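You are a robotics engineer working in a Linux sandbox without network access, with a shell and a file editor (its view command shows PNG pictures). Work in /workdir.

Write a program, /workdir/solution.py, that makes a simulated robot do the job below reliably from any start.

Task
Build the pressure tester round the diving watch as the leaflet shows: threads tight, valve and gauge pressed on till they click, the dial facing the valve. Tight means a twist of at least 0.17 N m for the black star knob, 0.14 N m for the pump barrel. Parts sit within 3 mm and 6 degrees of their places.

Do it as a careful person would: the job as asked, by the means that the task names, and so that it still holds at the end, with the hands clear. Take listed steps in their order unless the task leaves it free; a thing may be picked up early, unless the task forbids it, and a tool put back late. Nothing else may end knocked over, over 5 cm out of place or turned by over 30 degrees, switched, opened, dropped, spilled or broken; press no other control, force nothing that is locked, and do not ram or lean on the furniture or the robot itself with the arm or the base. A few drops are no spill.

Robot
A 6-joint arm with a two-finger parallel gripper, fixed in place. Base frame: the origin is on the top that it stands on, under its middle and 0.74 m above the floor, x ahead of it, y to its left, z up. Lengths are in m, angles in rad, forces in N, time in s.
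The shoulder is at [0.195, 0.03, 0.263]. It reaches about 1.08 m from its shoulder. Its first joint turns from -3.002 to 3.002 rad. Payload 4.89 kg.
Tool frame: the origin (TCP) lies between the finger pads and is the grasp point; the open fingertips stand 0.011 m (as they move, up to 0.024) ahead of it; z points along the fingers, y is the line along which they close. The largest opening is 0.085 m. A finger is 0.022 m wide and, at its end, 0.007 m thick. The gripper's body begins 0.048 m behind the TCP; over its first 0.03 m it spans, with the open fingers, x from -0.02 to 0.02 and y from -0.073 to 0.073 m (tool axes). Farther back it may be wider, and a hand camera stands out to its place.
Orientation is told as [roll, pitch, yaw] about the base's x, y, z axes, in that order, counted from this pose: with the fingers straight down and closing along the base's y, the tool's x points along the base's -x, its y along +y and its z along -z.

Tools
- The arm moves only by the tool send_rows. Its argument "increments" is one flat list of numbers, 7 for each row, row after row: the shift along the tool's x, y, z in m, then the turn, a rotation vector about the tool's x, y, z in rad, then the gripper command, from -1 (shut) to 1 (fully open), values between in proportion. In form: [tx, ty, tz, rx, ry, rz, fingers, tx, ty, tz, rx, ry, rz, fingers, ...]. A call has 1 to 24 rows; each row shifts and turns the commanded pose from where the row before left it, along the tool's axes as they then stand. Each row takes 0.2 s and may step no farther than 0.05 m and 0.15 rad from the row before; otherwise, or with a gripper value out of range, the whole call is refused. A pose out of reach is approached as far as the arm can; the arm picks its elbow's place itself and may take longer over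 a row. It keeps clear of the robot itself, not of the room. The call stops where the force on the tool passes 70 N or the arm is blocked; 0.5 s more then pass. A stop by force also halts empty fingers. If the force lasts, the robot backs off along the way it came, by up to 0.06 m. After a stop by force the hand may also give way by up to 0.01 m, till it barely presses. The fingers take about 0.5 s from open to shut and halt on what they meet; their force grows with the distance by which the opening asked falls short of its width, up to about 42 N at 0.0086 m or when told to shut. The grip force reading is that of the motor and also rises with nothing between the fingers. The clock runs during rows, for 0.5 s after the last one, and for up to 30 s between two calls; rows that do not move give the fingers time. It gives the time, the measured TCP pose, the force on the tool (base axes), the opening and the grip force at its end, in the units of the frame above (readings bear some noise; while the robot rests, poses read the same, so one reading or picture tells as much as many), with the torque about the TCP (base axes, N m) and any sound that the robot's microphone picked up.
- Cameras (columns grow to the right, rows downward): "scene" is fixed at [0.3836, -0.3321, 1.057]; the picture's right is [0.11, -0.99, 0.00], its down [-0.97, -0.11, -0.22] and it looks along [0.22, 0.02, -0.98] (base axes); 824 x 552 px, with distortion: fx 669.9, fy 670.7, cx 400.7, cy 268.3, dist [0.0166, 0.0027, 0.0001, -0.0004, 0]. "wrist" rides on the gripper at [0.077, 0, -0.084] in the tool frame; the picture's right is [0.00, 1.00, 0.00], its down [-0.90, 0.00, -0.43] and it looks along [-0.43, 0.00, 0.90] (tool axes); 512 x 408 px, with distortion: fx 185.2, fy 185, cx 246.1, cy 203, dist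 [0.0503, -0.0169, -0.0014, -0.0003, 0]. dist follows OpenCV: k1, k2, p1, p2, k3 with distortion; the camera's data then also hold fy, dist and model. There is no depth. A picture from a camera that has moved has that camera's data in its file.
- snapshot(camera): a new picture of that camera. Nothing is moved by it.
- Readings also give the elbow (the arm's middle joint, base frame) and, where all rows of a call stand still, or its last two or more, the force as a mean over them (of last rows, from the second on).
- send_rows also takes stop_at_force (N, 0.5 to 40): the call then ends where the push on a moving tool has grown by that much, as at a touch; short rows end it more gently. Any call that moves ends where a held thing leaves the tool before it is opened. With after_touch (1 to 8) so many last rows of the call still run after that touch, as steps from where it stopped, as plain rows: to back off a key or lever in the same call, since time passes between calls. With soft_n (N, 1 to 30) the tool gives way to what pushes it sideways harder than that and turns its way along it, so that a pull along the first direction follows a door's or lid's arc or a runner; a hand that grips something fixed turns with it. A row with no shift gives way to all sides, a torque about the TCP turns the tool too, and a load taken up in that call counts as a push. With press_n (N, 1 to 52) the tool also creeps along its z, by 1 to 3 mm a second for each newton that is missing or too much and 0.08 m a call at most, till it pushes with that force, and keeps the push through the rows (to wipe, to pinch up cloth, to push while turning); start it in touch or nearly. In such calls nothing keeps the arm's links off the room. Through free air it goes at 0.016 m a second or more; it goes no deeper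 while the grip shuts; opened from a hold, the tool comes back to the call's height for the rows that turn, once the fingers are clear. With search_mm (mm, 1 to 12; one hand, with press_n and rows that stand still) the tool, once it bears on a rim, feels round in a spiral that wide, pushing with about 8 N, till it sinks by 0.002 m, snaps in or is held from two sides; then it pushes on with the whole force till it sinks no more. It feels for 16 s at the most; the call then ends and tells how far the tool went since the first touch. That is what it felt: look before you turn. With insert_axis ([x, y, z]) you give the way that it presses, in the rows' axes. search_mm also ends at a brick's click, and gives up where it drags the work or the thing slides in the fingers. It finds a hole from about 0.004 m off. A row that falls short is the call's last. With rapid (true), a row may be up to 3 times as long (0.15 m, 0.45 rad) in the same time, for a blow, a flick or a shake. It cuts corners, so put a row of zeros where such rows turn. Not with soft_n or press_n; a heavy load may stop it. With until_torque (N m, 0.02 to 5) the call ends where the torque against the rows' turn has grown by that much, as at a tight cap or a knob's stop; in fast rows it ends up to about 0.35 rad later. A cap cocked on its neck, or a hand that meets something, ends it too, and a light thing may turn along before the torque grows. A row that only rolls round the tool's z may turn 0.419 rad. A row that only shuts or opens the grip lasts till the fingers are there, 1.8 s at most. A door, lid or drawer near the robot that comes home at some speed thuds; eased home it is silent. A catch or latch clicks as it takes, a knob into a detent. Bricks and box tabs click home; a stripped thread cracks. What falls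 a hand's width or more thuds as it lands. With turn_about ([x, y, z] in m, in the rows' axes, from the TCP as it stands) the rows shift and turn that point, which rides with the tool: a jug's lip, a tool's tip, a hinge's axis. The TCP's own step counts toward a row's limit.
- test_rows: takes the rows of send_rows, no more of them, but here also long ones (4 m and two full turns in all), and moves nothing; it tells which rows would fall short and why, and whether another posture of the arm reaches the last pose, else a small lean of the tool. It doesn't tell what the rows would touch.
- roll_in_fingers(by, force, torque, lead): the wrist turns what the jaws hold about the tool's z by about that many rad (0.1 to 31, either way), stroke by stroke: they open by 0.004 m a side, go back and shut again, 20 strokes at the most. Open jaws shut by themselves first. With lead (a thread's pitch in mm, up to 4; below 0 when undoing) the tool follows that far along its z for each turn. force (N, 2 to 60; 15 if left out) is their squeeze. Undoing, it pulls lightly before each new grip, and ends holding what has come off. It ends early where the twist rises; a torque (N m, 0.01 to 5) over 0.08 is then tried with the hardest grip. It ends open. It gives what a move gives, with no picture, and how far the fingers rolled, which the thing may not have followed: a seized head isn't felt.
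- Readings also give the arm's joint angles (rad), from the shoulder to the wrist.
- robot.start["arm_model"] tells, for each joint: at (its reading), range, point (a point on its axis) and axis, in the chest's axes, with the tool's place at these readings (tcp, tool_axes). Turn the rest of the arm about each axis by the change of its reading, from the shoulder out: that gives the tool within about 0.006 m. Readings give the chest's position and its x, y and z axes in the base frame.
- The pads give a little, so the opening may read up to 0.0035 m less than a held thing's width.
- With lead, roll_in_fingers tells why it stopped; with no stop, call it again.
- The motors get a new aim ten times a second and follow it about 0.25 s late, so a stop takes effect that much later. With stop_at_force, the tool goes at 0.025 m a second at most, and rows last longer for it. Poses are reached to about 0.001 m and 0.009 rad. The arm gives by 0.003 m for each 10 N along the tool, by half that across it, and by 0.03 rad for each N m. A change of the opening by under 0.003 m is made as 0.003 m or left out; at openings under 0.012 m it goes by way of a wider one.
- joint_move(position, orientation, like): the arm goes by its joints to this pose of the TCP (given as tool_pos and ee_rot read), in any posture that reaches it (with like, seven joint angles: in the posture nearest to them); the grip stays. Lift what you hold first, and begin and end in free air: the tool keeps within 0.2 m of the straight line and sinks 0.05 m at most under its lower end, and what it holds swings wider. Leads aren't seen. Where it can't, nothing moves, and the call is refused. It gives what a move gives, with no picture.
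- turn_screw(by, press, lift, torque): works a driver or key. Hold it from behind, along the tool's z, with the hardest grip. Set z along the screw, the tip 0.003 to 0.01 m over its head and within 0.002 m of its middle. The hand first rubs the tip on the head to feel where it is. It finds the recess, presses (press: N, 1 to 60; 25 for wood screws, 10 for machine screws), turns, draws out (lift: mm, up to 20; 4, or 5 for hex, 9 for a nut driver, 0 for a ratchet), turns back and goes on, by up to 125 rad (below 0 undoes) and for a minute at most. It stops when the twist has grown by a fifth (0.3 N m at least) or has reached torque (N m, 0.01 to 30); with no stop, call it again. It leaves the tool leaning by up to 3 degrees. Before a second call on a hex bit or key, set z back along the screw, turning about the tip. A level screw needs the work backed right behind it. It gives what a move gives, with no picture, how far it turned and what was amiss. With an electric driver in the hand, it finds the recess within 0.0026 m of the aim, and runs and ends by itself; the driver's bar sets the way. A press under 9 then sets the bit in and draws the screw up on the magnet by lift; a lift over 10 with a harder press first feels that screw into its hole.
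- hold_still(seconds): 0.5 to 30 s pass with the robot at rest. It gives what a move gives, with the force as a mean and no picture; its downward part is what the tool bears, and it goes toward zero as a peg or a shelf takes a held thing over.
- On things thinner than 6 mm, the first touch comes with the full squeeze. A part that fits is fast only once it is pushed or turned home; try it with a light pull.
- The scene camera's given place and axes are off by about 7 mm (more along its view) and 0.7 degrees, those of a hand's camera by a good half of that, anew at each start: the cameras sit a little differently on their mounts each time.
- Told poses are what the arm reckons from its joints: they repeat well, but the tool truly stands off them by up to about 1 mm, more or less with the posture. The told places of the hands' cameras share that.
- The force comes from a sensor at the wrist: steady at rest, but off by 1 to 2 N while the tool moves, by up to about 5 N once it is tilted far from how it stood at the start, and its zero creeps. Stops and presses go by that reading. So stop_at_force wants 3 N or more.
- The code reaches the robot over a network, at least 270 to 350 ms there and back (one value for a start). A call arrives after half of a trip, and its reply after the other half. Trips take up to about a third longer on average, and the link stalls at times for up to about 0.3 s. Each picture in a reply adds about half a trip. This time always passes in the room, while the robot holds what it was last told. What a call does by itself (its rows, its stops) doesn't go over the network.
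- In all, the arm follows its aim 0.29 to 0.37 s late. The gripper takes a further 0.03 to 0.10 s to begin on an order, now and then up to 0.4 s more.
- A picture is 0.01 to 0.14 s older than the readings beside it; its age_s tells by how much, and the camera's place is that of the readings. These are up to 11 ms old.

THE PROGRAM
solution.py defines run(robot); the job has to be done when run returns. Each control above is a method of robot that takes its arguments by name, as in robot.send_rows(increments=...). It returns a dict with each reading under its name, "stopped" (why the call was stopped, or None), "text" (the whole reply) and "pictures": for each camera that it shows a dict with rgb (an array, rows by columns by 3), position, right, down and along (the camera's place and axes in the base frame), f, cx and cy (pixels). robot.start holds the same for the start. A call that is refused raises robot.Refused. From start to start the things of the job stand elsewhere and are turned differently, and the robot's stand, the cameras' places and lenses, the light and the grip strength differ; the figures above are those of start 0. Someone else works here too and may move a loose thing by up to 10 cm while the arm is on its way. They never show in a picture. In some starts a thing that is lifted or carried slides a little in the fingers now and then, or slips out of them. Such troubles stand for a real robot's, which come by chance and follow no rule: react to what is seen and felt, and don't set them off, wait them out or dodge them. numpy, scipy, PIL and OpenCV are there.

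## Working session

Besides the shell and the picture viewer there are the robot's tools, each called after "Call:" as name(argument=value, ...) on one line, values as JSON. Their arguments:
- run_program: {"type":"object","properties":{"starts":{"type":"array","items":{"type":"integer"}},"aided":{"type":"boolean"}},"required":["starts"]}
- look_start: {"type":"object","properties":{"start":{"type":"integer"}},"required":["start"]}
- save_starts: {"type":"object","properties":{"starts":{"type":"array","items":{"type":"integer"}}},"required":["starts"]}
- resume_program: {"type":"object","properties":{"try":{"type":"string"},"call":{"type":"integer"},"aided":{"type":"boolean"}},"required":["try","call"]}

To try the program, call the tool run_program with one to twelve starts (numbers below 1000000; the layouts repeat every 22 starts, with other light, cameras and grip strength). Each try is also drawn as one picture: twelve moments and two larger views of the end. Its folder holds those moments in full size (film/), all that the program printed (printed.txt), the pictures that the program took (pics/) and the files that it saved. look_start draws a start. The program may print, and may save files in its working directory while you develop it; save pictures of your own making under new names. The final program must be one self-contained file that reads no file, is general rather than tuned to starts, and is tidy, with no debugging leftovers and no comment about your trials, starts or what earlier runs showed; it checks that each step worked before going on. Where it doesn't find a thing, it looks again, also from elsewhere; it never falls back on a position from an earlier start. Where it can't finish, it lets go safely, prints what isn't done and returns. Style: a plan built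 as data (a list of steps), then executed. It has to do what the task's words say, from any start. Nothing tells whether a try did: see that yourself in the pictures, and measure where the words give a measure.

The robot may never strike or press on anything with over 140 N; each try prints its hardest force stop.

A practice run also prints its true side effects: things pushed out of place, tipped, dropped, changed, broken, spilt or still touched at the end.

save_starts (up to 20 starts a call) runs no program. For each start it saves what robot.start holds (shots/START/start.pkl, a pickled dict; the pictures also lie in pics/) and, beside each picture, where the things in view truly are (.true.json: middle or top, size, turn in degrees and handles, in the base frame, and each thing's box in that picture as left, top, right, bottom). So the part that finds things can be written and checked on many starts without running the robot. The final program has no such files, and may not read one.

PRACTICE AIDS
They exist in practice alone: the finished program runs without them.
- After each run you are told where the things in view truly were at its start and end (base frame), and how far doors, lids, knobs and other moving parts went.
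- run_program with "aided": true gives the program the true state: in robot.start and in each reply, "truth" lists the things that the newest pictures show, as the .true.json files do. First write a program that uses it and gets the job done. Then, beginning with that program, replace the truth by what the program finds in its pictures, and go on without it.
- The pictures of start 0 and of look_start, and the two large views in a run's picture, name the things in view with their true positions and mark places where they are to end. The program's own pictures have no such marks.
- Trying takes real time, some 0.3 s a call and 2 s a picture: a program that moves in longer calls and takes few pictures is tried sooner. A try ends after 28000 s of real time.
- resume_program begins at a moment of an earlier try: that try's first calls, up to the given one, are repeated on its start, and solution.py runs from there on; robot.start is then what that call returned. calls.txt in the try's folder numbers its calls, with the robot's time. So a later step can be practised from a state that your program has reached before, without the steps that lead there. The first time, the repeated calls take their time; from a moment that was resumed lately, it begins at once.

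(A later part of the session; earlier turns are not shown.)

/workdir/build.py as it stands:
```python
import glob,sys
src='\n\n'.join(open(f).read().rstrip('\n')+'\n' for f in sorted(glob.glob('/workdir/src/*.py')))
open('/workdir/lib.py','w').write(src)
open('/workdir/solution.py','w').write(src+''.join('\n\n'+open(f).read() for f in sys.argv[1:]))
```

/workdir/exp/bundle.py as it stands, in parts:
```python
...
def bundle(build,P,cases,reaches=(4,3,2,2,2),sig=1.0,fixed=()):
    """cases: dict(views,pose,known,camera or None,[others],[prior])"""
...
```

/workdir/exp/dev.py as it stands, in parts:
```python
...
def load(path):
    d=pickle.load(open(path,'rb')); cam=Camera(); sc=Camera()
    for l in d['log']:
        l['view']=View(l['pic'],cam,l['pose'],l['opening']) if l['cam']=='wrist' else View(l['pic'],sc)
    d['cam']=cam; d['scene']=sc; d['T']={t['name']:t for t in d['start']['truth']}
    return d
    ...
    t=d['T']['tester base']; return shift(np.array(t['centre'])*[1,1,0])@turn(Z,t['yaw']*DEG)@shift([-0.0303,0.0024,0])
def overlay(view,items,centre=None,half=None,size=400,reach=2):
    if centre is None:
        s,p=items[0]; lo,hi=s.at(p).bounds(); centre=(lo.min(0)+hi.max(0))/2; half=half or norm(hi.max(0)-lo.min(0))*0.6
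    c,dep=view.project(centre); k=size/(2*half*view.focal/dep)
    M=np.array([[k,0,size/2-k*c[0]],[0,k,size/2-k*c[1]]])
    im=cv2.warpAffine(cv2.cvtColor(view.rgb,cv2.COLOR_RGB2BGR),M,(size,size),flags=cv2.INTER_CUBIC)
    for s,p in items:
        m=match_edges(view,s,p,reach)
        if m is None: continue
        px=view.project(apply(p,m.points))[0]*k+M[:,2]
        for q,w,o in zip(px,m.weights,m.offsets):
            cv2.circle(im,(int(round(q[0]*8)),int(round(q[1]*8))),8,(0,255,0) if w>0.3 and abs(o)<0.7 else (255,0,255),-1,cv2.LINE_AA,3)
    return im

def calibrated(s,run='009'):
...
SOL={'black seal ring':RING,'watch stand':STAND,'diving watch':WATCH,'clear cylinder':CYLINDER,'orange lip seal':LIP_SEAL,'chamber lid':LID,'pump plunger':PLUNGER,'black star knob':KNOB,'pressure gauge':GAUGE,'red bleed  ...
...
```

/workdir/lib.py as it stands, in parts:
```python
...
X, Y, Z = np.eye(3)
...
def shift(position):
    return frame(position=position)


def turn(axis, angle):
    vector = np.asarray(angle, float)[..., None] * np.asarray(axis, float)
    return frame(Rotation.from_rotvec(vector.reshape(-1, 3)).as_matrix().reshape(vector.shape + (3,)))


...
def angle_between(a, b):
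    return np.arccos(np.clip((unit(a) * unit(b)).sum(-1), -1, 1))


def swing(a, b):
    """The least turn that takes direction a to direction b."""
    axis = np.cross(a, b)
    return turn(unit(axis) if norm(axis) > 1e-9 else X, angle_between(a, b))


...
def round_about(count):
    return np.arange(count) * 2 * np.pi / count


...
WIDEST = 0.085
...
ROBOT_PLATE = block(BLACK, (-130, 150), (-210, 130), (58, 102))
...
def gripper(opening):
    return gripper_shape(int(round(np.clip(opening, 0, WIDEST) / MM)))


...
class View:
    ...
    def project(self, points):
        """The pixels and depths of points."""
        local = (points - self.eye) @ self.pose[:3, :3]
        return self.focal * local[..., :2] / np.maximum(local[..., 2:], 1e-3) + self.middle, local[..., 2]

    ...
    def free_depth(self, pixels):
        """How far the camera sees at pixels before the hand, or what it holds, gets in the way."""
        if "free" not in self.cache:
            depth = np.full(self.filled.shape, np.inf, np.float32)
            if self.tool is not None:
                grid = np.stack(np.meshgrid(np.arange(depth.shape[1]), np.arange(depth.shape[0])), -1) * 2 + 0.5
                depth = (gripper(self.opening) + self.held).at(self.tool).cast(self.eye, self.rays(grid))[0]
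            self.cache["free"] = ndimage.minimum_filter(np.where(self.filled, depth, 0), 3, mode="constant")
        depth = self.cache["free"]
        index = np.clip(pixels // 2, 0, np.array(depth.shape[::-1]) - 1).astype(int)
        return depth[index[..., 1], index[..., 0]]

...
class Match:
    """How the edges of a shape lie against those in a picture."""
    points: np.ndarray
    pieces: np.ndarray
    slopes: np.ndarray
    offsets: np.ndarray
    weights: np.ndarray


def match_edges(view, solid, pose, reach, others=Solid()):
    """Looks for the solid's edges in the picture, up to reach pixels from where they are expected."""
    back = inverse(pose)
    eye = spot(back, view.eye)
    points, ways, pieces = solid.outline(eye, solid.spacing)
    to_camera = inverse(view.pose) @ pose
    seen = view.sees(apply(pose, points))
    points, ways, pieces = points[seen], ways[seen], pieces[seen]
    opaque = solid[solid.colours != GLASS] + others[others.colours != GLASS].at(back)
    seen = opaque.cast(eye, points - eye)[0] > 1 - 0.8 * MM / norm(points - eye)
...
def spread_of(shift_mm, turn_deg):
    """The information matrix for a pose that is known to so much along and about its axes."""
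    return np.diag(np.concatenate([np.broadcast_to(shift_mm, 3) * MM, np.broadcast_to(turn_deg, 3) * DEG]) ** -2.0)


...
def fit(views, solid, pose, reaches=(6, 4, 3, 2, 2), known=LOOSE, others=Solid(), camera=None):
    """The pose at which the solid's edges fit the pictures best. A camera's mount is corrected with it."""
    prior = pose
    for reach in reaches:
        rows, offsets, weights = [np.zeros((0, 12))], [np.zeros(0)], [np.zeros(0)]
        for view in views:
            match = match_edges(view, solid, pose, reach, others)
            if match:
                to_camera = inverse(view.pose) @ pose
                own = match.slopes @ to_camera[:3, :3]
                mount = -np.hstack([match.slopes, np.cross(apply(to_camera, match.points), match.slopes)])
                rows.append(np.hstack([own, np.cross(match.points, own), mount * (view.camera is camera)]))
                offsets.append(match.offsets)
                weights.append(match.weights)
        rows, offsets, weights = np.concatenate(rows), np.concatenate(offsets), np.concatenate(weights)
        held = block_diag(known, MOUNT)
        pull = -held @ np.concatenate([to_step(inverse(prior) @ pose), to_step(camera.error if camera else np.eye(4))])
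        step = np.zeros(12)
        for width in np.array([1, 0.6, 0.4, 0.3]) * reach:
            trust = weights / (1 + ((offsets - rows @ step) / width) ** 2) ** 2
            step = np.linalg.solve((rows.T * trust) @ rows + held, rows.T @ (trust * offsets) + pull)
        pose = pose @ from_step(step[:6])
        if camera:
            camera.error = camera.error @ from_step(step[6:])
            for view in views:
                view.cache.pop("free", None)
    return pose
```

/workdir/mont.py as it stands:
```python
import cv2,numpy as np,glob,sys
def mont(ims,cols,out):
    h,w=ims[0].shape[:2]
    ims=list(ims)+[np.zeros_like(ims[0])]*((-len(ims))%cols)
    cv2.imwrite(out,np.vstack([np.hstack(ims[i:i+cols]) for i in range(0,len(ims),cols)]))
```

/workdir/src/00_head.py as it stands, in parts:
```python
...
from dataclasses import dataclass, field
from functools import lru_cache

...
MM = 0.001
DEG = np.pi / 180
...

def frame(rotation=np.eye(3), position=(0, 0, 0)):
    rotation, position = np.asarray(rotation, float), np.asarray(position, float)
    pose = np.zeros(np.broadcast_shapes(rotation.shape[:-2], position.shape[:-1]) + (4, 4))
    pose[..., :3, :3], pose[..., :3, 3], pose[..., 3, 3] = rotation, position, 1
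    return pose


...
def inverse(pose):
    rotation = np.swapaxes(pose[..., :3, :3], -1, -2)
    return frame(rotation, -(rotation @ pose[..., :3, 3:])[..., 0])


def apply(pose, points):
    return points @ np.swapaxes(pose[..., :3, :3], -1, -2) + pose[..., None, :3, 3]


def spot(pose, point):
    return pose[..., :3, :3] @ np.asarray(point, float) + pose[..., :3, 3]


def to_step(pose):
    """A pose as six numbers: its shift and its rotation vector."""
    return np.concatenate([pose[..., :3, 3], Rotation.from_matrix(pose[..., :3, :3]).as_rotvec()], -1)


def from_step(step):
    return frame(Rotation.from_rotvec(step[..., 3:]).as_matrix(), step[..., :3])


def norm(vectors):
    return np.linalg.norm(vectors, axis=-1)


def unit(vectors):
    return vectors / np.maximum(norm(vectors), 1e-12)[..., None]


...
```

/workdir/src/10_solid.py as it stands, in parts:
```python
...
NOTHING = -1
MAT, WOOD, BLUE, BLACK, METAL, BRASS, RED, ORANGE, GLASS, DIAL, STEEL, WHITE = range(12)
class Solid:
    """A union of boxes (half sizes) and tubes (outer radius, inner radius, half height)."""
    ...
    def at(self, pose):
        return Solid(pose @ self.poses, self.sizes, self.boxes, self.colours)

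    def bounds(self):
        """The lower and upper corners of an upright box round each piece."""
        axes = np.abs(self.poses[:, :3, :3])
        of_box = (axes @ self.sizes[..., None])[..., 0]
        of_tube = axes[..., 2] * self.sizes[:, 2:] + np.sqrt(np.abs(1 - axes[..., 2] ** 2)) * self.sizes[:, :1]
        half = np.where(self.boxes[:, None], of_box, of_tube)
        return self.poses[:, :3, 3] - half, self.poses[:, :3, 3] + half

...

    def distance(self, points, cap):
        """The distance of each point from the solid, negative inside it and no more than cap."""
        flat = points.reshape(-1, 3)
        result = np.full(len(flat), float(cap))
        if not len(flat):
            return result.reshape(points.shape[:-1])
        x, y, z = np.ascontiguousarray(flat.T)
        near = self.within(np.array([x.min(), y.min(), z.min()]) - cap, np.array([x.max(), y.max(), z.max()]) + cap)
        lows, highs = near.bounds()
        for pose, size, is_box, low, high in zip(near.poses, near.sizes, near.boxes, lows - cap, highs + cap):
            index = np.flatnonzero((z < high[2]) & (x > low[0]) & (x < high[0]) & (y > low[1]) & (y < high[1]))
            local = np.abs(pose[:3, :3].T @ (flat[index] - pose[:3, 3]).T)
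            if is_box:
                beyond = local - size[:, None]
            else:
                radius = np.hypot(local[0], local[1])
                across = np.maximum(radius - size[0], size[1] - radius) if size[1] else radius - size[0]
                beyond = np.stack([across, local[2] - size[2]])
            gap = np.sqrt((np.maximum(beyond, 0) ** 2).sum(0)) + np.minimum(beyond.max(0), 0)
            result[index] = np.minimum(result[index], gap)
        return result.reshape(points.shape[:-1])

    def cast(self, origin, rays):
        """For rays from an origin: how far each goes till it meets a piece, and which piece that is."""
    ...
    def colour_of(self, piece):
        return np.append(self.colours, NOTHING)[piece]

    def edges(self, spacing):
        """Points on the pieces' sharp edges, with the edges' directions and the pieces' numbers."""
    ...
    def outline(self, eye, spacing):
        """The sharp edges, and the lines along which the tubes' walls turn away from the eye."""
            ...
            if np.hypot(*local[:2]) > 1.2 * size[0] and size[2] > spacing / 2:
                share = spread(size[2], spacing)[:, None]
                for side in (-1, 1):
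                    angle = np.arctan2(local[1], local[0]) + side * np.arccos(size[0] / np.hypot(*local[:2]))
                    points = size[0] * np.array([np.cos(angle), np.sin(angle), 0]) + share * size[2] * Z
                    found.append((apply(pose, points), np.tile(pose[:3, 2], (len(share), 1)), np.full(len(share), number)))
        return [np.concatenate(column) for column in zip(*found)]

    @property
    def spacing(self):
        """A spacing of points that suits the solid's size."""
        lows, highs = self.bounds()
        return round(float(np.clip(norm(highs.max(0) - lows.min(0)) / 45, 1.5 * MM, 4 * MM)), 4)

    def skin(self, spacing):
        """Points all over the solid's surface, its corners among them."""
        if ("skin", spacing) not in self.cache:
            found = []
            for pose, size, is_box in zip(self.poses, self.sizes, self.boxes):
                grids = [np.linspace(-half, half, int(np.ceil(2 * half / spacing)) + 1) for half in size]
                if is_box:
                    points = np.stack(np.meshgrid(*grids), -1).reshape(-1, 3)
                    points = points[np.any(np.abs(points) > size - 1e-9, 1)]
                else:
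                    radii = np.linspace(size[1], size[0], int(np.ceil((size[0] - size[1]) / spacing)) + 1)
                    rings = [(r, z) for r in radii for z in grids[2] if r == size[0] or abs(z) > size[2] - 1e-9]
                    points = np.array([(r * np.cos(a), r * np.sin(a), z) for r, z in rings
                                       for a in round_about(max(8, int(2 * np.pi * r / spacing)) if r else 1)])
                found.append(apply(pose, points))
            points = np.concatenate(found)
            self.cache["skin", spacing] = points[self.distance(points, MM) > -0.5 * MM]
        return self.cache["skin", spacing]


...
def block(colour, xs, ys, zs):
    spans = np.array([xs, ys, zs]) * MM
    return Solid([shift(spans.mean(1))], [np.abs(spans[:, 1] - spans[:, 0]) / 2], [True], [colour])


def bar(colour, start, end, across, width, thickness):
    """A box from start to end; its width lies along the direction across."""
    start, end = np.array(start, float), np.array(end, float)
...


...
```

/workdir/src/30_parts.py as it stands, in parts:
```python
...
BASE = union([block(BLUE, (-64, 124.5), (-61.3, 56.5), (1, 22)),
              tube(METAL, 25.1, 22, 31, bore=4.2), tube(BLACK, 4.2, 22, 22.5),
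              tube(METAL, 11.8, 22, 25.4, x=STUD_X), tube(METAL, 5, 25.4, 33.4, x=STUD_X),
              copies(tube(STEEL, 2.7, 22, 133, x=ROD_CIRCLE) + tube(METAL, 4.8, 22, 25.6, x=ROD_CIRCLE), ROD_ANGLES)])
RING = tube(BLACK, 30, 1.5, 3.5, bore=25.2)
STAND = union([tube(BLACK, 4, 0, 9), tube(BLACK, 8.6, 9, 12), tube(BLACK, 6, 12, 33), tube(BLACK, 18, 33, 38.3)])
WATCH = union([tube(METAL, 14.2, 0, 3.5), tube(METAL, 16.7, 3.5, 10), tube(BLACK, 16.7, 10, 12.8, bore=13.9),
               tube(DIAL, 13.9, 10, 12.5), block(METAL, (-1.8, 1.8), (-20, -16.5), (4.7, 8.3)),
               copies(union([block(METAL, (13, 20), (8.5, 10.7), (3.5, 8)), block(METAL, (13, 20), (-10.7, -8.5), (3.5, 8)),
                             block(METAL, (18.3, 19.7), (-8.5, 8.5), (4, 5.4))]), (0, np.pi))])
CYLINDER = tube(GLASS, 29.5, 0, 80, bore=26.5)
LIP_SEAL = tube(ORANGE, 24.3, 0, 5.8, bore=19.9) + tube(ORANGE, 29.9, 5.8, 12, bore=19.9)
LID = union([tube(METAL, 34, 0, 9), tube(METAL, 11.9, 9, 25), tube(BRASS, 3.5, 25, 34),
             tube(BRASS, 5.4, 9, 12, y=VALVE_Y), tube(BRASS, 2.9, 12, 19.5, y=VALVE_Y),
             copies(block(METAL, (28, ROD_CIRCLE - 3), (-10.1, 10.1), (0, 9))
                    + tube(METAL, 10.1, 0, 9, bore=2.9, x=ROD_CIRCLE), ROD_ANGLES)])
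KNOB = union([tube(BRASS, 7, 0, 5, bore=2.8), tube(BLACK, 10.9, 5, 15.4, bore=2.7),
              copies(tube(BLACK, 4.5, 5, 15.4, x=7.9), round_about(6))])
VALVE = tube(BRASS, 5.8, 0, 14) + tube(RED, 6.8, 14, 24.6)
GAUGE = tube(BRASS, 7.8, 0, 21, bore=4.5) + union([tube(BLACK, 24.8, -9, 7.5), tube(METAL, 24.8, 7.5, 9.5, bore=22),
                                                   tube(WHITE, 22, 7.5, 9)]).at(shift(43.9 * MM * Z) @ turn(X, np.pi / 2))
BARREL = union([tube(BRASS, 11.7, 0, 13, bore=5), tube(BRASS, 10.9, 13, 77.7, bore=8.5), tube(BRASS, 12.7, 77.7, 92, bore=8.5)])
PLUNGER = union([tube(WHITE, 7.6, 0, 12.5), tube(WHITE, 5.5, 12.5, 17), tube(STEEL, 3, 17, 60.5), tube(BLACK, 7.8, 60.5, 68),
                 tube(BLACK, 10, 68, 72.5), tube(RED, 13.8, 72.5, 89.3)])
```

View /workdir/v/a.png

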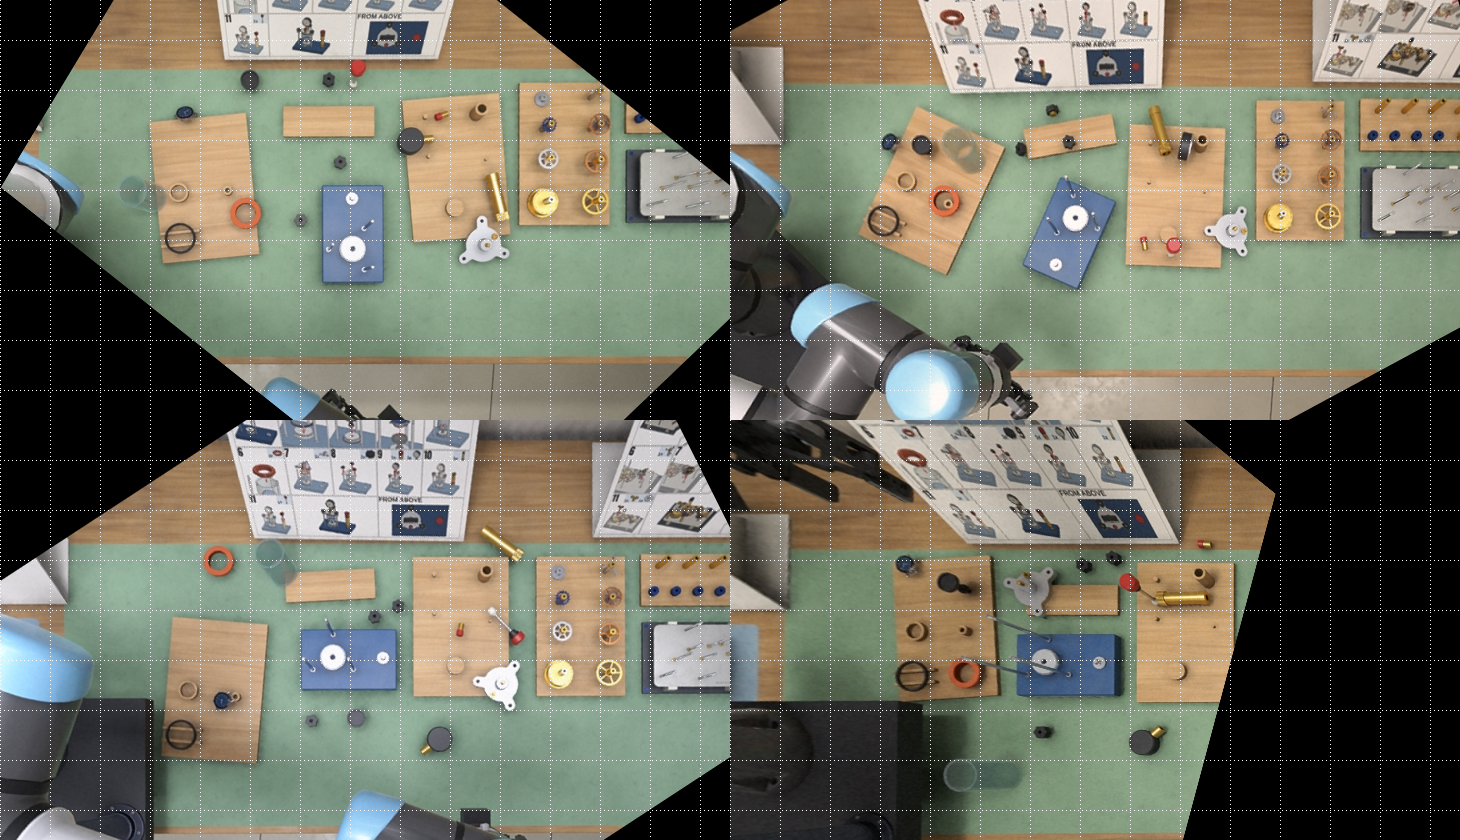

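```bash
cd /workdir
cat > src/40_view.py <<'EOF'
# ---------------------------------------------------------------- pictures

# Shades of each colour: log(red / green), log(blue / green) and log brightness, then the spread of each.
SHADES = [(MAT, -.14, -.18, .1, .02, .02, .25), (MAT, -.13, -.19, -.4, .03, .03, .3),
          (WOOD, .17, -.27, .1, .025, .035, .25), (WOOD, .2, -.32, -.5, .04, .06, .35),
          (NOTHING, -.06, -.21, 0, .035, .02, .3), (NOTHING, .02, -.235, 0, .035, .022, .3), (NOTHING, .09, -.255, 0, .035, .025, .3),
          (BLUE, -.19, .23, -.15, .06, .05, .25), (BLUE, -.16, .13, -.7, .06, .07, .3), (BLUE, -.1, .13, .15, .04, .04, .15),
          (BLACK, .02, -.01, -.9, .045, .05, .3),
          (METAL, .01, 0, .25, .03, .035, .3), (METAL, .02, -.03, -.3, .06, .06, .3),
          (BRASS, .22, -.64, -.25, .08, .08, .35), (BRASS, .1, -.45, .2, .05, .11, .25), (BRASS, .03, -.15, .5, .03, .1, .1),
          (RED, .85, -.1, -.45, .14, .07, .35), (RED, .55, -.12, -.3, .15, .06, .4),
          (ORANGE, .61, -.38, -.2, .05, .04, .25), (ORANGE, .6, -.37, -.9, .08, .07, .3),
          (GLASS, -.19, -.13, -.1, .025, .025, .2), (GLASS, -.1, -.125, -.1, .035, .028, .2),
          (GLASS, -.02, -.145, -.1, .035, .028, .2), (GLASS, .06, -.18, -.1, .035, .025, .2),
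          (DIAL, -.13, .15, -.5, .07, .07, .35), (DIAL, -.03, .04, .1, .04, .04, .35),
          (STEEL, -.03, -.02, -.2, .12, .14, .35),
          (WHITE, .03, -.04, .4, .03, .04, .25), (WHITE, .04, -.08, -.05, .05, .05, .25)]
SHADE_LOW, SHADE_STEP, SHADE_COUNT = np.array([-.6, -1.1, -2]), np.array([.02, .02, .1]), (90, 90, 28)
MAT_COLOUR = np.array([0.85, 1, 0.81])
WHITE_LEVEL = 25000


@lru_cache(None)
def likeness_table():
    """For every shade, how well it fits each colour: from -1 to 1, stored as 0 to 200."""
    axes = [low + step * (np.arange(count) + 0.5) for low, step, count in zip(SHADE_LOW, SHADE_STEP, SHADE_COUNT)]
    density, count = np.zeros((13,) + SHADE_COUNT, np.float32), np.zeros(13)
    for colour, *numbers in SHADES:
        bells = [np.exp(-0.5 * ((axis - mean) / width) ** 2) / width for axis, mean, width in zip(axes, numbers, numbers[3:])]
        density[colour] += np.einsum("i,j,k->ijk", *bells)
        count[colour] += 1
    density = density.reshape(13, -1).T / count
    share = np.where(np.isin(np.arange(13), (MAT, WOOD, 12)), 0.12, 0.03)
    odds = np.log((density[:, :12] + 1) / (density @ share + 1.5)[:, None])
    return np.round(np.clip(odds, -2, 2) * 50 + 100).astype(np.uint8)


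def shade_index(samples):
    logs = np.log(samples.astype(np.float32) / WHITE_LEVEL + 0.15)
    shades = (logs[..., 0] - logs[..., 1], logs[..., 2] - logs[..., 1], logs.mean(-1))
    return np.ravel_multi_index([((s - low) / step).astype(int) for s, low, step in zip(shades, SHADE_LOW, SHADE_STEP)],
                                SHADE_COUNT, mode="clip")


def likeness(samples, colours):
    return likeness_table()[shade_index(samples), colours] / 100 - 1


class Camera:
    """What is learnt about a camera on the way: how it truly sits on its mount, and how it shows the mat."""

    def __init__(self):
        self.error = np.eye(4)
        self.mat = np.array([140.0, 165, 135])


class View:
    """A picture, freed of distortion and colour cast, and the pose from which it was taken."""

    def __init__(self, picture, camera, tool=None, opening=WIDEST, held=Solid()):
        self.camera, self.tool, self.opening, self.held = camera, tool, opening, held
        self.focal, self.middle = picture["f"], np.array([picture["cx"], picture["cy"]])
        lens = np.array([[self.focal, 0, self.middle[0]], [0, picture["fy"], self.middle[1]], [0, 0, 1]])
        ideal = np.array([[self.focal, 0, self.middle[0]], [0, self.focal, self.middle[1]], [0, 0, 1]])
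        self.size = picture["rgb"].shape[1::-1]
        maps = cv2.initUndistortRectifyMap(lens, np.array(picture["dist"], float), None, ideal, self.size, cv2.CV_32FC1)
        self.filled = ((maps[0] > 1) & (maps[0] < self.size[0] - 2) & (maps[1] > 1) & (maps[1] < self.size[1] - 2))[::2, ::2]
        image = cv2.GaussianBlur(picture["rgb"].astype(np.float32), (0, 0), 0.6)
        some = image[::3, ::3].reshape(-1, 3)
        green = some[(some[:, 1] > 1.07 * some[:, [0, 2]].max(1)) & (some[:, 1] > 90)]
        if len(green) > 0.03 * len(some):
            camera.mat = np.median(green, 0)
        image = cv2.remap(image, *maps, cv2.INTER_CUBIC) * (WHITE_LEVEL * MAT_COLOUR / camera.mat)
        self.image = np.clip(image, 0, 65535).astype(np.uint16)
        axes = np.stack([picture["right"], picture["down"], picture["along"]], 1)
        self.told = frame(Rotation.from_matrix(axes).as_matrix(), picture["position"])
        self.depths = {}

    @property
    def pose(self):
        return self.told @ self.camera.error

    @property
    def eye(self):
        return self.pose[:3, 3]

    def project(self, points):
        """The pixels and depths of points."""
        local = (points - self.eye) @ self.pose[:3, :3]
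        return self.focal * local[..., :2] / np.maximum(local[..., 2:], 1e-3) + self.middle, local[..., 2]

    def rays(self, pixels):
        flat = (pixels - self.middle) / self.focal
        return np.concatenate([flat, np.ones_like(flat[..., :1])], -1) @ self.pose[:3, :3].T

    def free_depths(self):
        """How far the camera sees, at every second pixel, before the robot or what it holds gets in the way."""
        key = (self.held, tuple(np.round(self.camera.error[:3, 3] / MM)))
        if key not in self.depths:
            robot = ROBOT_PLATE if self.tool is None else ROBOT_PLATE + (gripper(self.opening) + self.held).at(self.tool)
            grid = np.stack(np.meshgrid(*map(np.arange, self.filled.shape[::-1])), -1) * 2 + 0.5
            depths = np.where(self.filled, np.minimum(robot.cast(self.eye, self.rays(grid))[0], 9), 0)
            self.depths = {key: ndimage.minimum_filter(depths, 3, mode="constant")}
        return self.depths[key]

    def free_depth(self, pixels):
        index = np.clip(pixels // 2, 0, np.array(self.filled.shape[::-1]) - 1).astype(int)
        return self.free_depths()[index[..., 1], index[..., 0]]

    def sees(self, points):
        pixels, depth = self.project(points)
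        return (depth > 0.02) & (depth < self.free_depth(pixels))

    def sample(self, pixels):
        return cv2.remap(self.image, pixels.astype(np.float32), None, cv2.INTER_LINEAR).astype(np.float32)


# ---------------------------------------------------------------- fitting shapes to pictures

@dataclass
class Match:
    """How the edges of a shape lie against those in a picture."""
    points: np.ndarray
    pieces: np.ndarray
    slopes: np.ndarray
    offsets: np.ndarray
    weights: np.ndarray
    clear: np.ndarray


def match_edges(view, solid, pose, reach, others=Solid()):
    """Looks for the solid's edges in the picture, up to reach pixels from where they are expected."""
    eye = spot(inverse(pose), view.eye)
    points, ways, pieces = solid.outline(eye, solid.spacing)
    seen = view.sees(apply(pose, points))
    points, ways, pieces = points[seen], ways[seen], pieces[seen]
    around = others.between(view.eye, pose[:3, 3], solid.extent).at(inverse(pose))
    scene = solid + around[around.colours != GLASS]
    seen = scene[scene.colours != GLASS].cast(eye, points - eye)[0] > 1 - 0.8 * MM / norm(points - eye)
    points, ways, pieces = points[seen], ways[seen], pieces[seen]
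    if not len(points):
        return None
    to_camera = inverse(view.pose) @ pose
    local, ways = apply(to_camera, points), ways @ to_camera[:3, :3].T
    flat = local[:, :2] / local[:, 2:]
    ahead = ways[:, :2] - flat * ways[:, 2:]
    across = unit(ahead)[:, ::-1] * (1, -1)
    slopes = np.hstack([across, -(across * flat).sum(1, keepdims=True)]) * view.focal / local[:, 2:]
    steps = np.arange(-2 * reach - 3, 2 * reach + 4) / 2
    pixels = (view.focal * flat + view.middle)[:, None] + steps[:, None] * across[:, None]
    profile = sum(view.sample(pixels + side * unit(ahead)[:, None]) for side in (-1, 0, 1)) / 3

    change = (profile[:, 2:] - profile[:, :-2]) / WHITE_LEVEL
    grey = change.mean(-1, keepdims=True)
    contrast = norm(grey + (change - grey) * np.where(solid.colours[pieces] == GLASS, 4, 2)[:, None, None])
    before, here, after = contrast[:, 1:-3], contrast[:, 2:-2], contrast[:, 3:-1]

    beside = view.rays(pixels[:, 2 * reach + 3 + np.array([-2, 2])]) @ pose[:3, :3]
    first, second = solid.colour_of(solid.cast(eye, beside)[1]).T
    agreement = 1
    for own, other, side in ((first, second, profile[:, :-6]), (second, first, profile[:, 6:])):
        fits = np.where((own == NOTHING)[:, None], 0.4 - 0.6 * likeness(side, other[:, None]), likeness(side, own[:, None]))
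        agreement = agreement * np.clip(0.65 + 0.55 * fits, 0.15, 1)

    strength = np.where((here > before) & (here >= after), here ** 2 / (here ** 2 + 0.06 ** 2), 0) * agreement
    steps = steps[3:-3]
    best = np.arange(len(points)), (strength * here ** 0.3 * np.exp(-0.7 * (steps / reach) ** 2)).argmax(1)
    offsets = steps[best[1]] + 0.25 * (after - before)[best] / np.maximum((2 * here - before - after)[best], 1e-6)
    clear = np.minimum(norm(ahead) * 1.5, 1) * np.where(first == second, 0.25, 1)
    return Match(points, pieces, slopes, np.where(strength[best] > 0, offsets, 0), strength[best] * clear, clear)


def spread_of(shift_mm, turn_deg):
    """The information matrix for a pose that is known to so much along and about its axes."""
    return np.diag(np.concatenate([np.broadcast_to(shift_mm, 3) * MM, np.broadcast_to(turn_deg, 3) * DEG]) ** -2.0)


LOOSE = spread_of(5, 8)
MOUNT = spread_of(4, 0.5)


def fit(views, solid, pose, reaches=(5, 4, 3, 2, 2), known=LOOSE, others=Solid(), camera=None):
    """The pose at which the solid's edges fit the pictures best. A camera's mount is corrected with it."""
    prior = pose
    for reach in reaches:
        rows, offsets, weights = [np.zeros((0, 12))], [np.zeros(0)], [np.zeros(0)]
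        for view in views:
            match = match_edges(view, solid, pose, reach, others)
            if match:
                to_camera = inverse(view.pose) @ pose
                own = match.slopes @ to_camera[:3, :3]
                mount = -np.hstack([match.slopes, np.cross(apply(to_camera, match.points), match.slopes)])
                rows.append(np.hstack([own, np.cross(match.points, own), mount * (view.camera is camera)]))
                offsets.append(match.offsets)
                weights.append(match.weights)
        rows, offsets, weights = np.concatenate(rows), np.concatenate(offsets), np.concatenate(weights)
        held = block_diag(known, MOUNT)
        pull = -held @ np.concatenate([to_step(inverse(prior) @ pose), to_step(camera.error if camera else np.eye(4))])
        step = np.zeros(12)
        for width in np.array([1.5, 0.9, 0.6, 0.45]) * reach:
            trust = weights / (1 + ((offsets - rows @ step) / width) ** 2) ** 2
            step = np.linalg.solve((rows.T * trust) @ rows + held, rows.T @ (trust * offsets) + pull)
        pose = pose @ from_step(step[:6])
        if camera:
            camera.error = camera.error @ from_step(step[6:])
    return pose


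def edge_score(views, solid, pose, others=Solid()):
    """The share of the solid's edges that the pictures show where they should be."""
    matches = [match for match in (match_edges(view, solid, pose, 2, others) for view in views) if match]
    found = sum((match.weights * np.exp(-match.offsets ** 2)).sum() for match in matches)
    return found / (sum(match.clear.sum() for match in matches) + 5)


def colour_score(views, solid, pose, others=Solid()):
    """How well the pictures show the solid's colours inside its outline, and others just outside: -1 to 1."""
    placed, inside, outside = solid.at(pose), [], []
    for view in views:
        pixels = view.project(apply(pose, solid.edges(solid.spacing)[0]))[0]
        low, high = np.maximum(pixels.min(0) - 5, 0), np.minimum(pixels.max(0) + 5, view.size)
        if np.any(high - low < 8):
            continue
        stride = max(1, np.sqrt(np.prod(high - low)) / 45)
        grid = np.stack(np.meshgrid(*[np.arange(a, b, stride) for a, b in zip(low, high)]), -1)
        rays = view.rays(grid)
        depth, piece = placed.cast(view.eye, rays)
        if np.all(piece == NOTHING):
            continue
        gap, nearest = ndimage.distance_transform_edt(piece == NOTHING, return_indices=True)
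        around = others.between(view.eye, pose[:3, 3], solid.extent)
        cover = np.minimum(around[around.colours != GLASS].cast(view.eye, rays)[0], view.free_depth(grid))
        seen = depth[tuple(nearest)] < cover + 2 * MM
        fits = likeness(view.sample(grid), solid.colours[piece[tuple(nearest)]])
        inside.extend(fits[seen & (gap == 0)])
        outside.extend(-fits[seen & (gap * stride > 1.5) & (gap <= max(1.5, 4 / stride))])
    return 0.65 * np.sum(inside) / (len(inside) + 20) + 0.35 * np.sum(outside) / (len(outside) + 20)


def score(views, solid, pose, others=Solid()):
    return (edge_score(views, solid, pose, others) + colour_score(views, solid, pose, others)) / 2
EOF
python3 - <<'EOF'
s=open('/workdir/src/10_solid.py').read()
a=s.index("    @property\n    def spacing"); b=s.index("    def skin(self")
s=s[:a]+'''    @cached_property
    def middle(self):
        lows, highs = self.bounds()
        return (lows.min(0) + highs.max(0)) / 2

    @cached_property
    def extent(self):
        """How far the solid reaches from its origin."""
        return norm(np.abs(self.bounds()).max((0, 1)))

    @cached_property
    def spacing(self):
        """A spacing of points that suits the solid's size."""
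        lows, highs = self.bounds()
        return max(1.5 * MM, norm(highs.max(0) - lows.min(0)) / 60)

'''+s[b:]
s=s.replace('''    def distance(self, points, cap):''','''    def between(self, start, end, radius):
        """The pieces that may come within a radius of the line from start to end."""
        middles, line = self.poses[:, :3, 3] - start, end - start
        off = norm(middles - np.clip(middles @ line / (line @ line), 0, 1)[:, None] * line)
        return self[off < radius + norm(self.sizes)]

    def distance(self, points, cap):''')
open('/workdir/src/10_solid.py','w').write(s)
s=open('/workdir/src/00_head.py').read()
s=s.replace("import lru_cache","import cached_property, lru_cache")
open('/workdir/src/00_head.py','w').write(s)
s=open('/workdir/exp/dev.py').read()
s=s.replace("cv2.cvtColor(view.rgb,cv2.COLOR_RGB2BGR)","bgr(view)").replace("def overlay(","def bgr(view): return np.clip(view.image[...,::-1]*(165/WHITE_LEVEL),0,255).astype(np.uint8)\ndef overlay(")
s=s.replace("(0,255,0) if w>0.3 and","(0,255,0) if w>0.1 and")
open('/workdir/exp/dev.py','w').write(s)
EOF
python3 build.py; cat > exp/t8.py <<'EOF'
from dev import *
ims=[]
pal=np.array([(0,120,0),(60,110,160),(255,0,0),(40,40,40),(180,180,180),(0,220,255),(0,0,255),(0,128,255),(255,255,0),(255,0,160),(120,120,120),(255,255,255)],float)
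for s,k in ((1,11),(2,12),(4,12),(7,11),(6,10),(0,-1)):
    d=load(f'runs/009_start{s}/data.pkl'); v=d['log'][k]['view']
    t=time.time(); L=likeness_table()[shade_index(v.image)].astype(float)/100-1; print(time.time()-t)
    L[...,STEEL]-=0.5; L[...,DIAL]-=.1
    ims.append((pal[L.argmax(-1)]*np.clip(L.max(-1),0,1)[...,None]).astype(np.uint8)[:330,:512])
mont(ims,3,'v/a.png')
EOF
rm -f v/a.png; python3 exp/t8.py
```

```text
0.08224368095397949
0.009348392486572266
0.009455442428588867
0.01017308235168457
0.009546756744384766
0.040113210678100586
```

View /workdir/v/a.png

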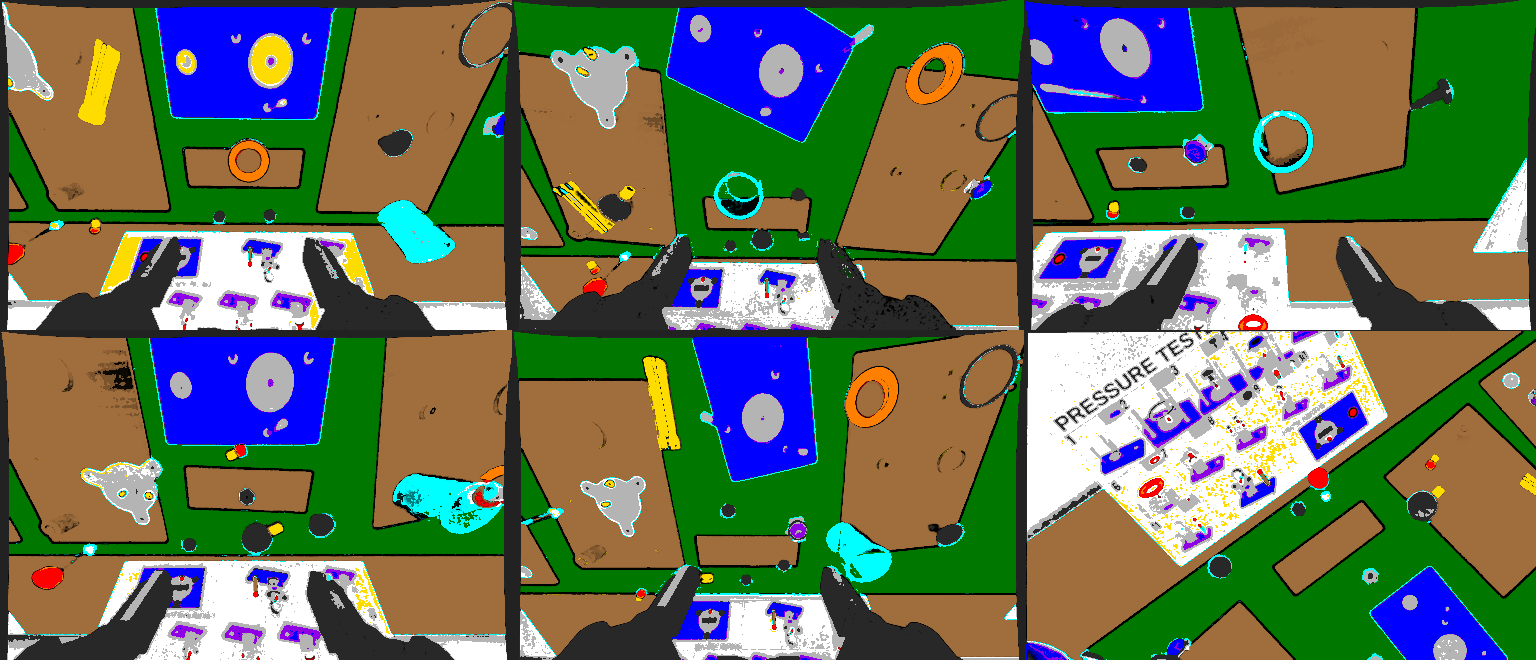

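```bash
cd /workdir && python3 - <<'EOF'
s=open('/workdir/src/40_view.py').read()
s=s.replace("(BLACK, .02, -.01, -.9, .045, .05, .3),","(BLACK, .02, -.01, -.95, .045, .05, .3), (BLACK, .02, 0, -.45, .03, .035, .2),")
open('/workdir/src/40_view.py','w').write(s)
EOF
cat >> src/30_parts.py <<'EOF'

SEAL_BOARD = block(WOOD, (-96, 96), (-140, 140), (0, 8))
PUMP_BOARD = block(WOOD, (-96, 96), (-140, 140), (0, 8))
KNOB_BOARD = block(WOOD, (-90, 90), (-30, 30), (0, 8))
GEAR_BOARD = block(WOOD, (-88, 88), (-140, 140), (0, 8))
LEAFLET = bar(WHITE, (0, 0, 2), (0, 124, 265), X, 420, 3)


def tilts(direction, *degrees):
    """A direction, and others all round it at the given angles."""
    rings = [turn(Z, round_about(int(round(np.sin(angle * DEG) * 24)))) @ turn(Y, angle * DEG) for angle in degrees]
    return np.concatenate([swing(Z, direction) @ ring for ring in [np.eye(4)[None]] + rings])[:, :3, 2]


ANY_WAY_UP = turn(Y, np.arange(0, 181, 15) * DEG)[:, :3, 2]
UPRIGHT = Z[None]


@dataclass(eq=False)
class Kind:
    """A sort of thing: its shape, which of its directions may point up, and the heights on which it may rest."""
    name: str
    solid: Solid
    ups: np.ndarray
    folds: int = 0
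    floors: tuple = (0, 8)
    turns: int = 24
    grain: float = 4 * MM


base = Kind("tester base", BASE, UPRIGHT, 1, (0,), 48, 8 * MM)
leaflet = Kind("leaflet", LEAFLET, UPRIGHT, 1, (0,), 90, 12 * MM)
seal_board = Kind("seal board", SEAL_BOARD, UPRIGHT, 1, (0,), 72, 8 * MM)
pump_board = Kind("pump board", PUMP_BOARD, UPRIGHT, 1, (0,), 72, 8 * MM)
knob_board = Kind("knob board", KNOB_BOARD, UPRIGHT, 1, (0,), 72, 8 * MM)
gear_board = Kind("gear board", GEAR_BOARD, UPRIGHT, 1, (0,), 72, 8 * MM)
ring = Kind("black seal ring", RING, ANY_WAY_UP[:3], floors=(0, 8, 16, 24))
stand = Kind("watch stand", STAND, ANY_WAY_UP)
watch = Kind("diving watch", WATCH, np.vstack([tilts(Z, 16, 32), tilts(-Z, 20)]), 1)
cylinder = Kind("clear cylinder", CYLINDER, ANY_WAY_UP[[0, 1, 5, 6]])
lip_seal = Kind("orange lip seal", LIP_SEAL, ANY_WAY_UP[[0, 1, 2, 10, 11, 12]])
lid = Kind("chamber lid", LID, tilts(Z, 14), 1, turns=36)
knob = Kind("black star knob", KNOB, ANY_WAY_UP, 6)
valve = Kind("red bleed valve", VALVE, ANY_WAY_UP)
gauge = Kind("pressure gauge", GAUGE, np.vstack([tilts(Y, 16), tilts(-Y, 16), tilts(Z, 16), [X, -X]]), 1)
barrel = Kind("pump barrel", BARREL, ANY_WAY_UP[[0, 5, 6, 7, 12]], turns=36)
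plunger = Kind("pump plunger", PLUNGER, ANY_WAY_UP[[0, 5, 6, 7, 12]], turns=36)
EOF
cat > src/45_search.py <<'EOF'
# ---------------------------------------------------------------- searching the pictures

class Volume:
    """A block of space in which each cell knows how well the pictures show it in each colour."""

    def __init__(self, views, origin, low, high, grain):
        self.views, self.grain = views, grain
        self.corner = origin @ shift(low)
        self.shape = tuple(np.ceil((np.array(high) - low) / grain).astype(int)[::-1] + 1)
        self.shades = [shade_index(view.image) for view in views]
        self.planes = [self.warps(view) for view in views]
        self.known = {}

    def warps(self, view):
        """For each level of cells: the map from cells to pixels, and which of the cells the camera sees."""
        to_camera = (inverse(view.pose) @ self.corner)[:3] * ([self.grain] * 3 + [1])
        to_pixels = np.array([[view.focal, 0, view.middle[0]], [0, view.focal, view.middle[1]], [0, 0, 1]]) @ to_camera
        depth = to_camera[2, 0] * np.arange(self.shape[2]) + to_camera[2, 1] * np.arange(self.shape[1])[:, None]
        planes = []
        for level in range(self.shape[0]):
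            warp = np.stack([to_pixels[:, 0], to_pixels[:, 1], to_pixels[:, 2] * level + to_pixels[:, 3]], 1)
            free = self.warped(view.free_depths(), np.diag([0.5, 0.5, 1]) @ warp)
            away = depth + warp[2, 2]
            planes.append((warp, np.packbits((away > 0.02) & (away < free))))
        return planes

    def warped(self, image, warp):
        return cv2.warpPerspective(image, warp, self.shape[:0:-1], flags=cv2.INTER_LINEAR | cv2.WARP_INVERSE_MAP)

    def cells(self, colour):
        if colour not in self.known:
            total, count = np.zeros((2,) + self.shape, np.float32)
            for shades, planes in zip(self.shades, self.planes):
                image = np.take(likeness_table()[:, colour], shades) / np.float32(100) - 1
                for level, (warp, packed) in enumerate(planes):
                    seen = np.unpackbits(packed, count=total[0].size).reshape(total[0].shape)
                    total[level] += self.warped(image, warp) * seen
                    count[level] += seen
            self.known[colour] = np.round(100 * total / (count + 0.2)).astype(np.int8)
        return self.known[colour]


@lru_cache(None)
def patterns(kind):
    """For each way that a kind of thing may lie: its pose, and points on it and round it with colours and weights."""
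    found, random = [], np.random.default_rng(0)
    for up in kind.ups:
        pose = swing(up, Z) @ shift(-kind.solid.middle)
        pose = shift(-Z * kind.solid.at(pose).bounds()[0][:, 2].min()) @ pose
        solid = kind.solid.at(pose)
        reach = np.abs(solid.bounds())[..., :2].max() + 2.5 * kind.grain
        grid = np.stack(np.meshgrid(*[np.linspace(-reach, reach, 48)] * 2, solid.middle[2:]), -1)[:, :, 0]
        points, colours = [], []
        for way in -tilts(Z, 25)[::-2]:
            depth, piece = solid.cast(grid - way, np.broadcast_to(way, grid.shape))
            hit = piece != NOTHING
            points.extend(grid[hit] + (depth[hit, None] - 1) * way)
            colours.extend(solid.colours[piece[hit]])
        gap, nearest = ndimage.distance_transform_edt(~hit, return_indices=True)
        rim = np.abs(gap * 2 * reach / 47 - 1.6 * kind.grain) < 0.6 * kind.grain
        points, colours = np.array(points), np.array(colours)
        on, off = random.permutation(len(points))[:90], random.permutation(rim.sum())[:45]
        anchor = np.argmax([np.sum(colours[norm(points - point) < 1.5 * kind.grain] == colour) * np.mean(colours == colour)
                            for point, colour in zip(points[on], colours[on])])
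        on[[0, anchor]] = on[[anchor, 0]]
        halo = (grid + Z * (1 - depth[tuple(nearest)])[..., None])[rim][off]
        found.append((pose, np.vstack([points[on], halo]), np.append(colours[on], solid.colours[piece[tuple(nearest)]][rim][off]),
                      np.append(np.full(len(on), 0.65 / len(on)), np.full(len(off), -0.35 / len(off)))))
    return found


def guesses(volume, kind, count, allowed=None):
    """Rough poses of a kind of thing in a volume, the likeliest first."""
    found, shape = [], np.array(volume.shape[::-1])
    for (pose, points, colours, weights), floor in itertools.product(patterns(kind), kind.floors):
        angles = round_about(1 if kind.folds != 1 and abs(pose[2, 2]) > 0.99 else kind.turns)
        pose, points = shift(Z * floor * MM) @ pose, points + Z * (floor * MM - volume.corner[2, 3])
        offsets = np.round(apply(turn(Z, angles), points) / volume.grain).astype(int)
        offsets[..., 2] = np.clip(offsets[..., 2], 0, shape[2] - 1)
        anchors = np.argwhere(volume.cells(colours[0])[offsets[0, 0, 2]] > 0)[:, ::-1]
        turned = np.repeat(np.arange(len(angles)), len(anchors))
        places = (anchors - offsets[:, :1, :2]).reshape(-1, 2)
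        total = np.zeros(len(places))
        for number, (colour, weight) in enumerate(zip(colours, weights)):
            x, y = np.clip(places + offsets[turned, number, :2], 0, shape[:2] - 1).T
            total += volume.cells(colour)[offsets[0, number, 2], y, x] * (weight / 100)
            if number in (5, 15, 40):
                keep = total > (-0.25 if number < 40 else 0) * weights[:number + 1].sum()
                places, turned, total = places[keep], turned[keep], total[keep]
        table = volume.corner @ shift(-Z * volume.corner[2, 3])
        poses = table @ shift(np.pad(places * volume.grain, ((0, 0), (0, 1)))[total > 0]) @ turn(Z, angles)[turned[total > 0]] @ pose
        found.append((total[total > 0], poses))
    totals, poses = (np.concatenate(column) for column in zip(*found))
    if allowed is not None:
        totals = totals * allowed(poses)
    best = []
    while len(best) < count and len(totals) and totals.max() > 0:
        best.append((totals.max(), poses[totals.argmax()]))
        keep = ~alike(kind, poses, best[-1][1])
        totals, poses = totals[keep], poses[keep]
    return best


def centre(kind, poses):
    return spot(poses, kind.solid.middle)


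def alike(kind, poses, pose, angle=35 * DEG):
    """Whether poses are much the same as a pose."""
    near = norm(centre(kind, poses) - centre(kind, pose)) < 8 * kind.solid.spacing
    near &= poses[..., :3, 2] @ pose[:3, 2] > np.cos(angle)
    return near & (poses[..., :3, 0] @ pose[:3, 0] > np.cos(angle)) if kind.folds == 1 else near


def best_views(views, point, count, radius=0.02):
    """The views that show the space round a point largest."""
    probes = point + radius * np.vstack([np.zeros(3), X, -X, Y, -Y])
    merit = [view.sees(probes).mean() ** 2 * view.focal / norm(point - view.eye) for view in views]
    return [views[i] for i in np.argsort(merit)[::-1][:count] if merit[i] > 0]


def refine(views, kind, pose, others=Solid(), reaches=(5, 3, 2, 2)):
    """A rough pose made exact, with its score."""
    known = spread_of((15, 15, 0.5), (0.1, 0.1, 8)) if kind.ups is UPRIGHT else LOOSE
    centred = kind.solid.centred
    results = []
    for angle in (0, np.pi / kind.folds) if kind.folds > 1 else (0,):
        start = pose @ turn(Z, angle) @ shift(kind.solid.middle)
        fitted = fit(views, centred, start, reaches, known, others)
        results.append((score(views, centred, fitted, others), fitted @ shift(-kind.solid.middle)))
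    return max(results, key=lambda result: result[0])
EOF
python3 - <<'EOF'
s=open('/workdir/src/10_solid.py').read()
s=s.replace('''    @cached_property
    def extent(self):''','''    @cached_property
    def centred(self):
        return self.at(shift(-self.middle))

    @cached_property
    def extent(self):''')
open('/workdir/src/10_solid.py','w').write(s)
EOF
python3 build.py; cat > exp/t9.py <<'EOF'
from dev import *
KINDS={k.name:k for k in (ring,stand,watch,cylinder,lip_seal,lid,knob,valve,gauge,barrel,plunger)}
for s in map(int,sys.argv[1:]):
    d=calibrated(s); t=time.time(); V=d['V']
    vol=Volume(V,d['B'],(-0.5,-0.28,0.002),(0.45,0.38,0.11),0.004); print(s,'vol',round(time.time()-t,1))
    TT={}
    for l in d['log']:
        for n in KINDS:
            x=[t for t in l['truth'] if t['name']==n]
            if len(x)>=len(TT.get(n,[])): TT[n]=x
    for n,k in KINDS.items():
        t=time.time(); G=guesses(vol,k,12 if k is knob else 5); t1=time.time()-t; o=''
        C=np.array([x['centre'] for x in TT[n]])
        for q,p in G:
            vs=best_views(V,centre(k,p),4); sc,p2=refine(vs,k,p,BASE.at(d['base'])); e=norm(C-centre(k,p2))/MM
            o+=f' {q*100:.0f}/{sc*100:.0f}'+(f'[{e.min():.0f},{angle_between(p2[:3,2],Z)/DEG:.0f}]' if e.min()<25 else '')
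        print(' ',n.split()[-1],[x['tilt'] for x in TT[n]],f'{t1:.1f}s {time.time()-t-t1:.1f}s',o)
EOF
python3 exp/t9.py 0 2 8
```

```text
0 vol 0.3
  ring [0] 0.4s 0.1s  54/27 54/27 48/21 44/27 41/26
  stand [0] 0.8s 0.2s  70/59[1,1] 69/37 68/38 67/36 66/39
  watch [29] 9.0s 0.2s  69/32 68/33 68/29 67/38 67/34
  cylinder [12] 0.8s 0.2s  62/63[1,12] 59/33[7,84] 56/34[5,93] 53/25 52/27
  seal [0] 0.2s 0.2s  69/82[1,0] 68/67[5,177] 45/82[1,0] 42/82[1,0] 33/82[1,0]
  lid [9] 3.0s 0.2s  81/35 76/25 72/24 71/12 70/15
  knob [0, 0, 0] 1.0s 1.1s  67/44[6,33] 67/58[2,37] 66/35 65/36 64/27 64/33 63/30 63/66[2,22] 63/55[4,44] 63/61[2,47] 63/49[3,50] 62/36
  valve [87] 0.7s 0.1s  58/32 57/19 56/19 56/16 56/19
  gauge [90] 4.4s 0.3s  72/65[1,91] 72/21 71/52[10,88] 70/20 69/8
  barrel [90] 0.4s 0.2s  61/77[1,90] 58/72[1,91] 53/46[15,92] 53/55[11,89] 51/9
  plunger [0] 0.2s 0.2s  46/13 44/9 43/15 42/13 40/10
2 vol 0.3
  ring [0] 0.3s 0.1s  54/25 53/20 53/25 53/20 52/21
  stand [0] 0.9s 0.2s  71/67[2,0] 66/43 65/41 62/39 61/44
  watch [9] 9.5s 0.3s  68/36 68/33 67/36 67/34 66/34
  cylinder [8] 0.7s 0.2s  48/13 46/11 46/15 43/15 42/12
  seal [0] 0.2s 0.3s  70/70[5,179] 69/83[0,0] 47/83[0,1] 43/67[5,174] 42/68[4,176]
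  lid [13] 3.8s 0.1s  84/19 83/23 81/24 80/24 77/25
  knob [59, 0, 44] 1.2s 1.3s  64/36 63/33 63/34 62/58[3,25] 62/30 61/49[1,18] 61/32 61/36 60/49[3,48] 60/33 60/31 59/37
  valve [87] 0.8s 0.2s  57/31 57/19 56/22 56/21 55/36
  gauge [90] 4.4s 0.2s  70/9 70/8 70/5 70/11 70/9
  barrel [90] 0.4s 0.2s  61/72[1,89] 61/69[2,92] 54/55[9,93] 54/69[2,92] 52/72[1,89]
  plunger [0] 0.1s 0.2s  44/15 41/8 40/17 40/12 40/9
8 vol 0.3
  ring [0] 0.3s 0.1s  54/29 54/23 54/30 54/22 54/30
  stand [0] 0.7s 0.2s  82/29 74/23 69/8 67/64[1,1] 57/64[1,1]
  watch [18] 10.0s 0.2s  66/35 66/28 65/44 65/42 65/41
  cylinder [0] 0.6s 0.3s  45/17 45/25[16,91] 44/12 44/17 44/51[1,1]
  seal [0] 0.2s 0.3s  70/84[1,0] 69/71[4,177] 47/84[1,0] 47/67[3,175] 45/84[1,0]
  lid [9] 4.5s 0.1s  82/31 82/30 81/29 81/28 80/27
  knob [48, 90, 0] 0.9s 1.2s  71/64[1,3] 71/37[3,55] 69/63[1,6] 69/52[2,46] 68/54[2,31] 64/55[2,56] 63/55[3,46] 61/64[1,2] 60/57[3,63] 59/63[1,4] 59/36[5,58] 57/54[3,31]
  valve [87] 1.3s 0.1s  61/77[1,88] 60/34 58/24 57/14 57/12
  gauge [0] 5.2s 0.3s  69/28 67/19 67/30 67/24 67/27
  barrel [88] 1.3s 0.3s  70/78[1,94] 66/83[1,88] 59/58[15,93] 58/78[1,94] 56/60[10,87]
  plunger [0] 0.2s 0.4s  43/11 39/7 38/10 36/51[3,0] 35/9/workdir/lib.py:1000: RuntimeWarning: invalid value encountered in multiply
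  halo = (grid + Z * (1 - depth[tuple(nearest)])[..., None])[rim][off]
/workdir/lib.py:1012: RuntimeWarning: invalid value encountered in cast
  offsets = np.round(apply(turn(Z, angles), points) / volume.grain).astype(int)
```

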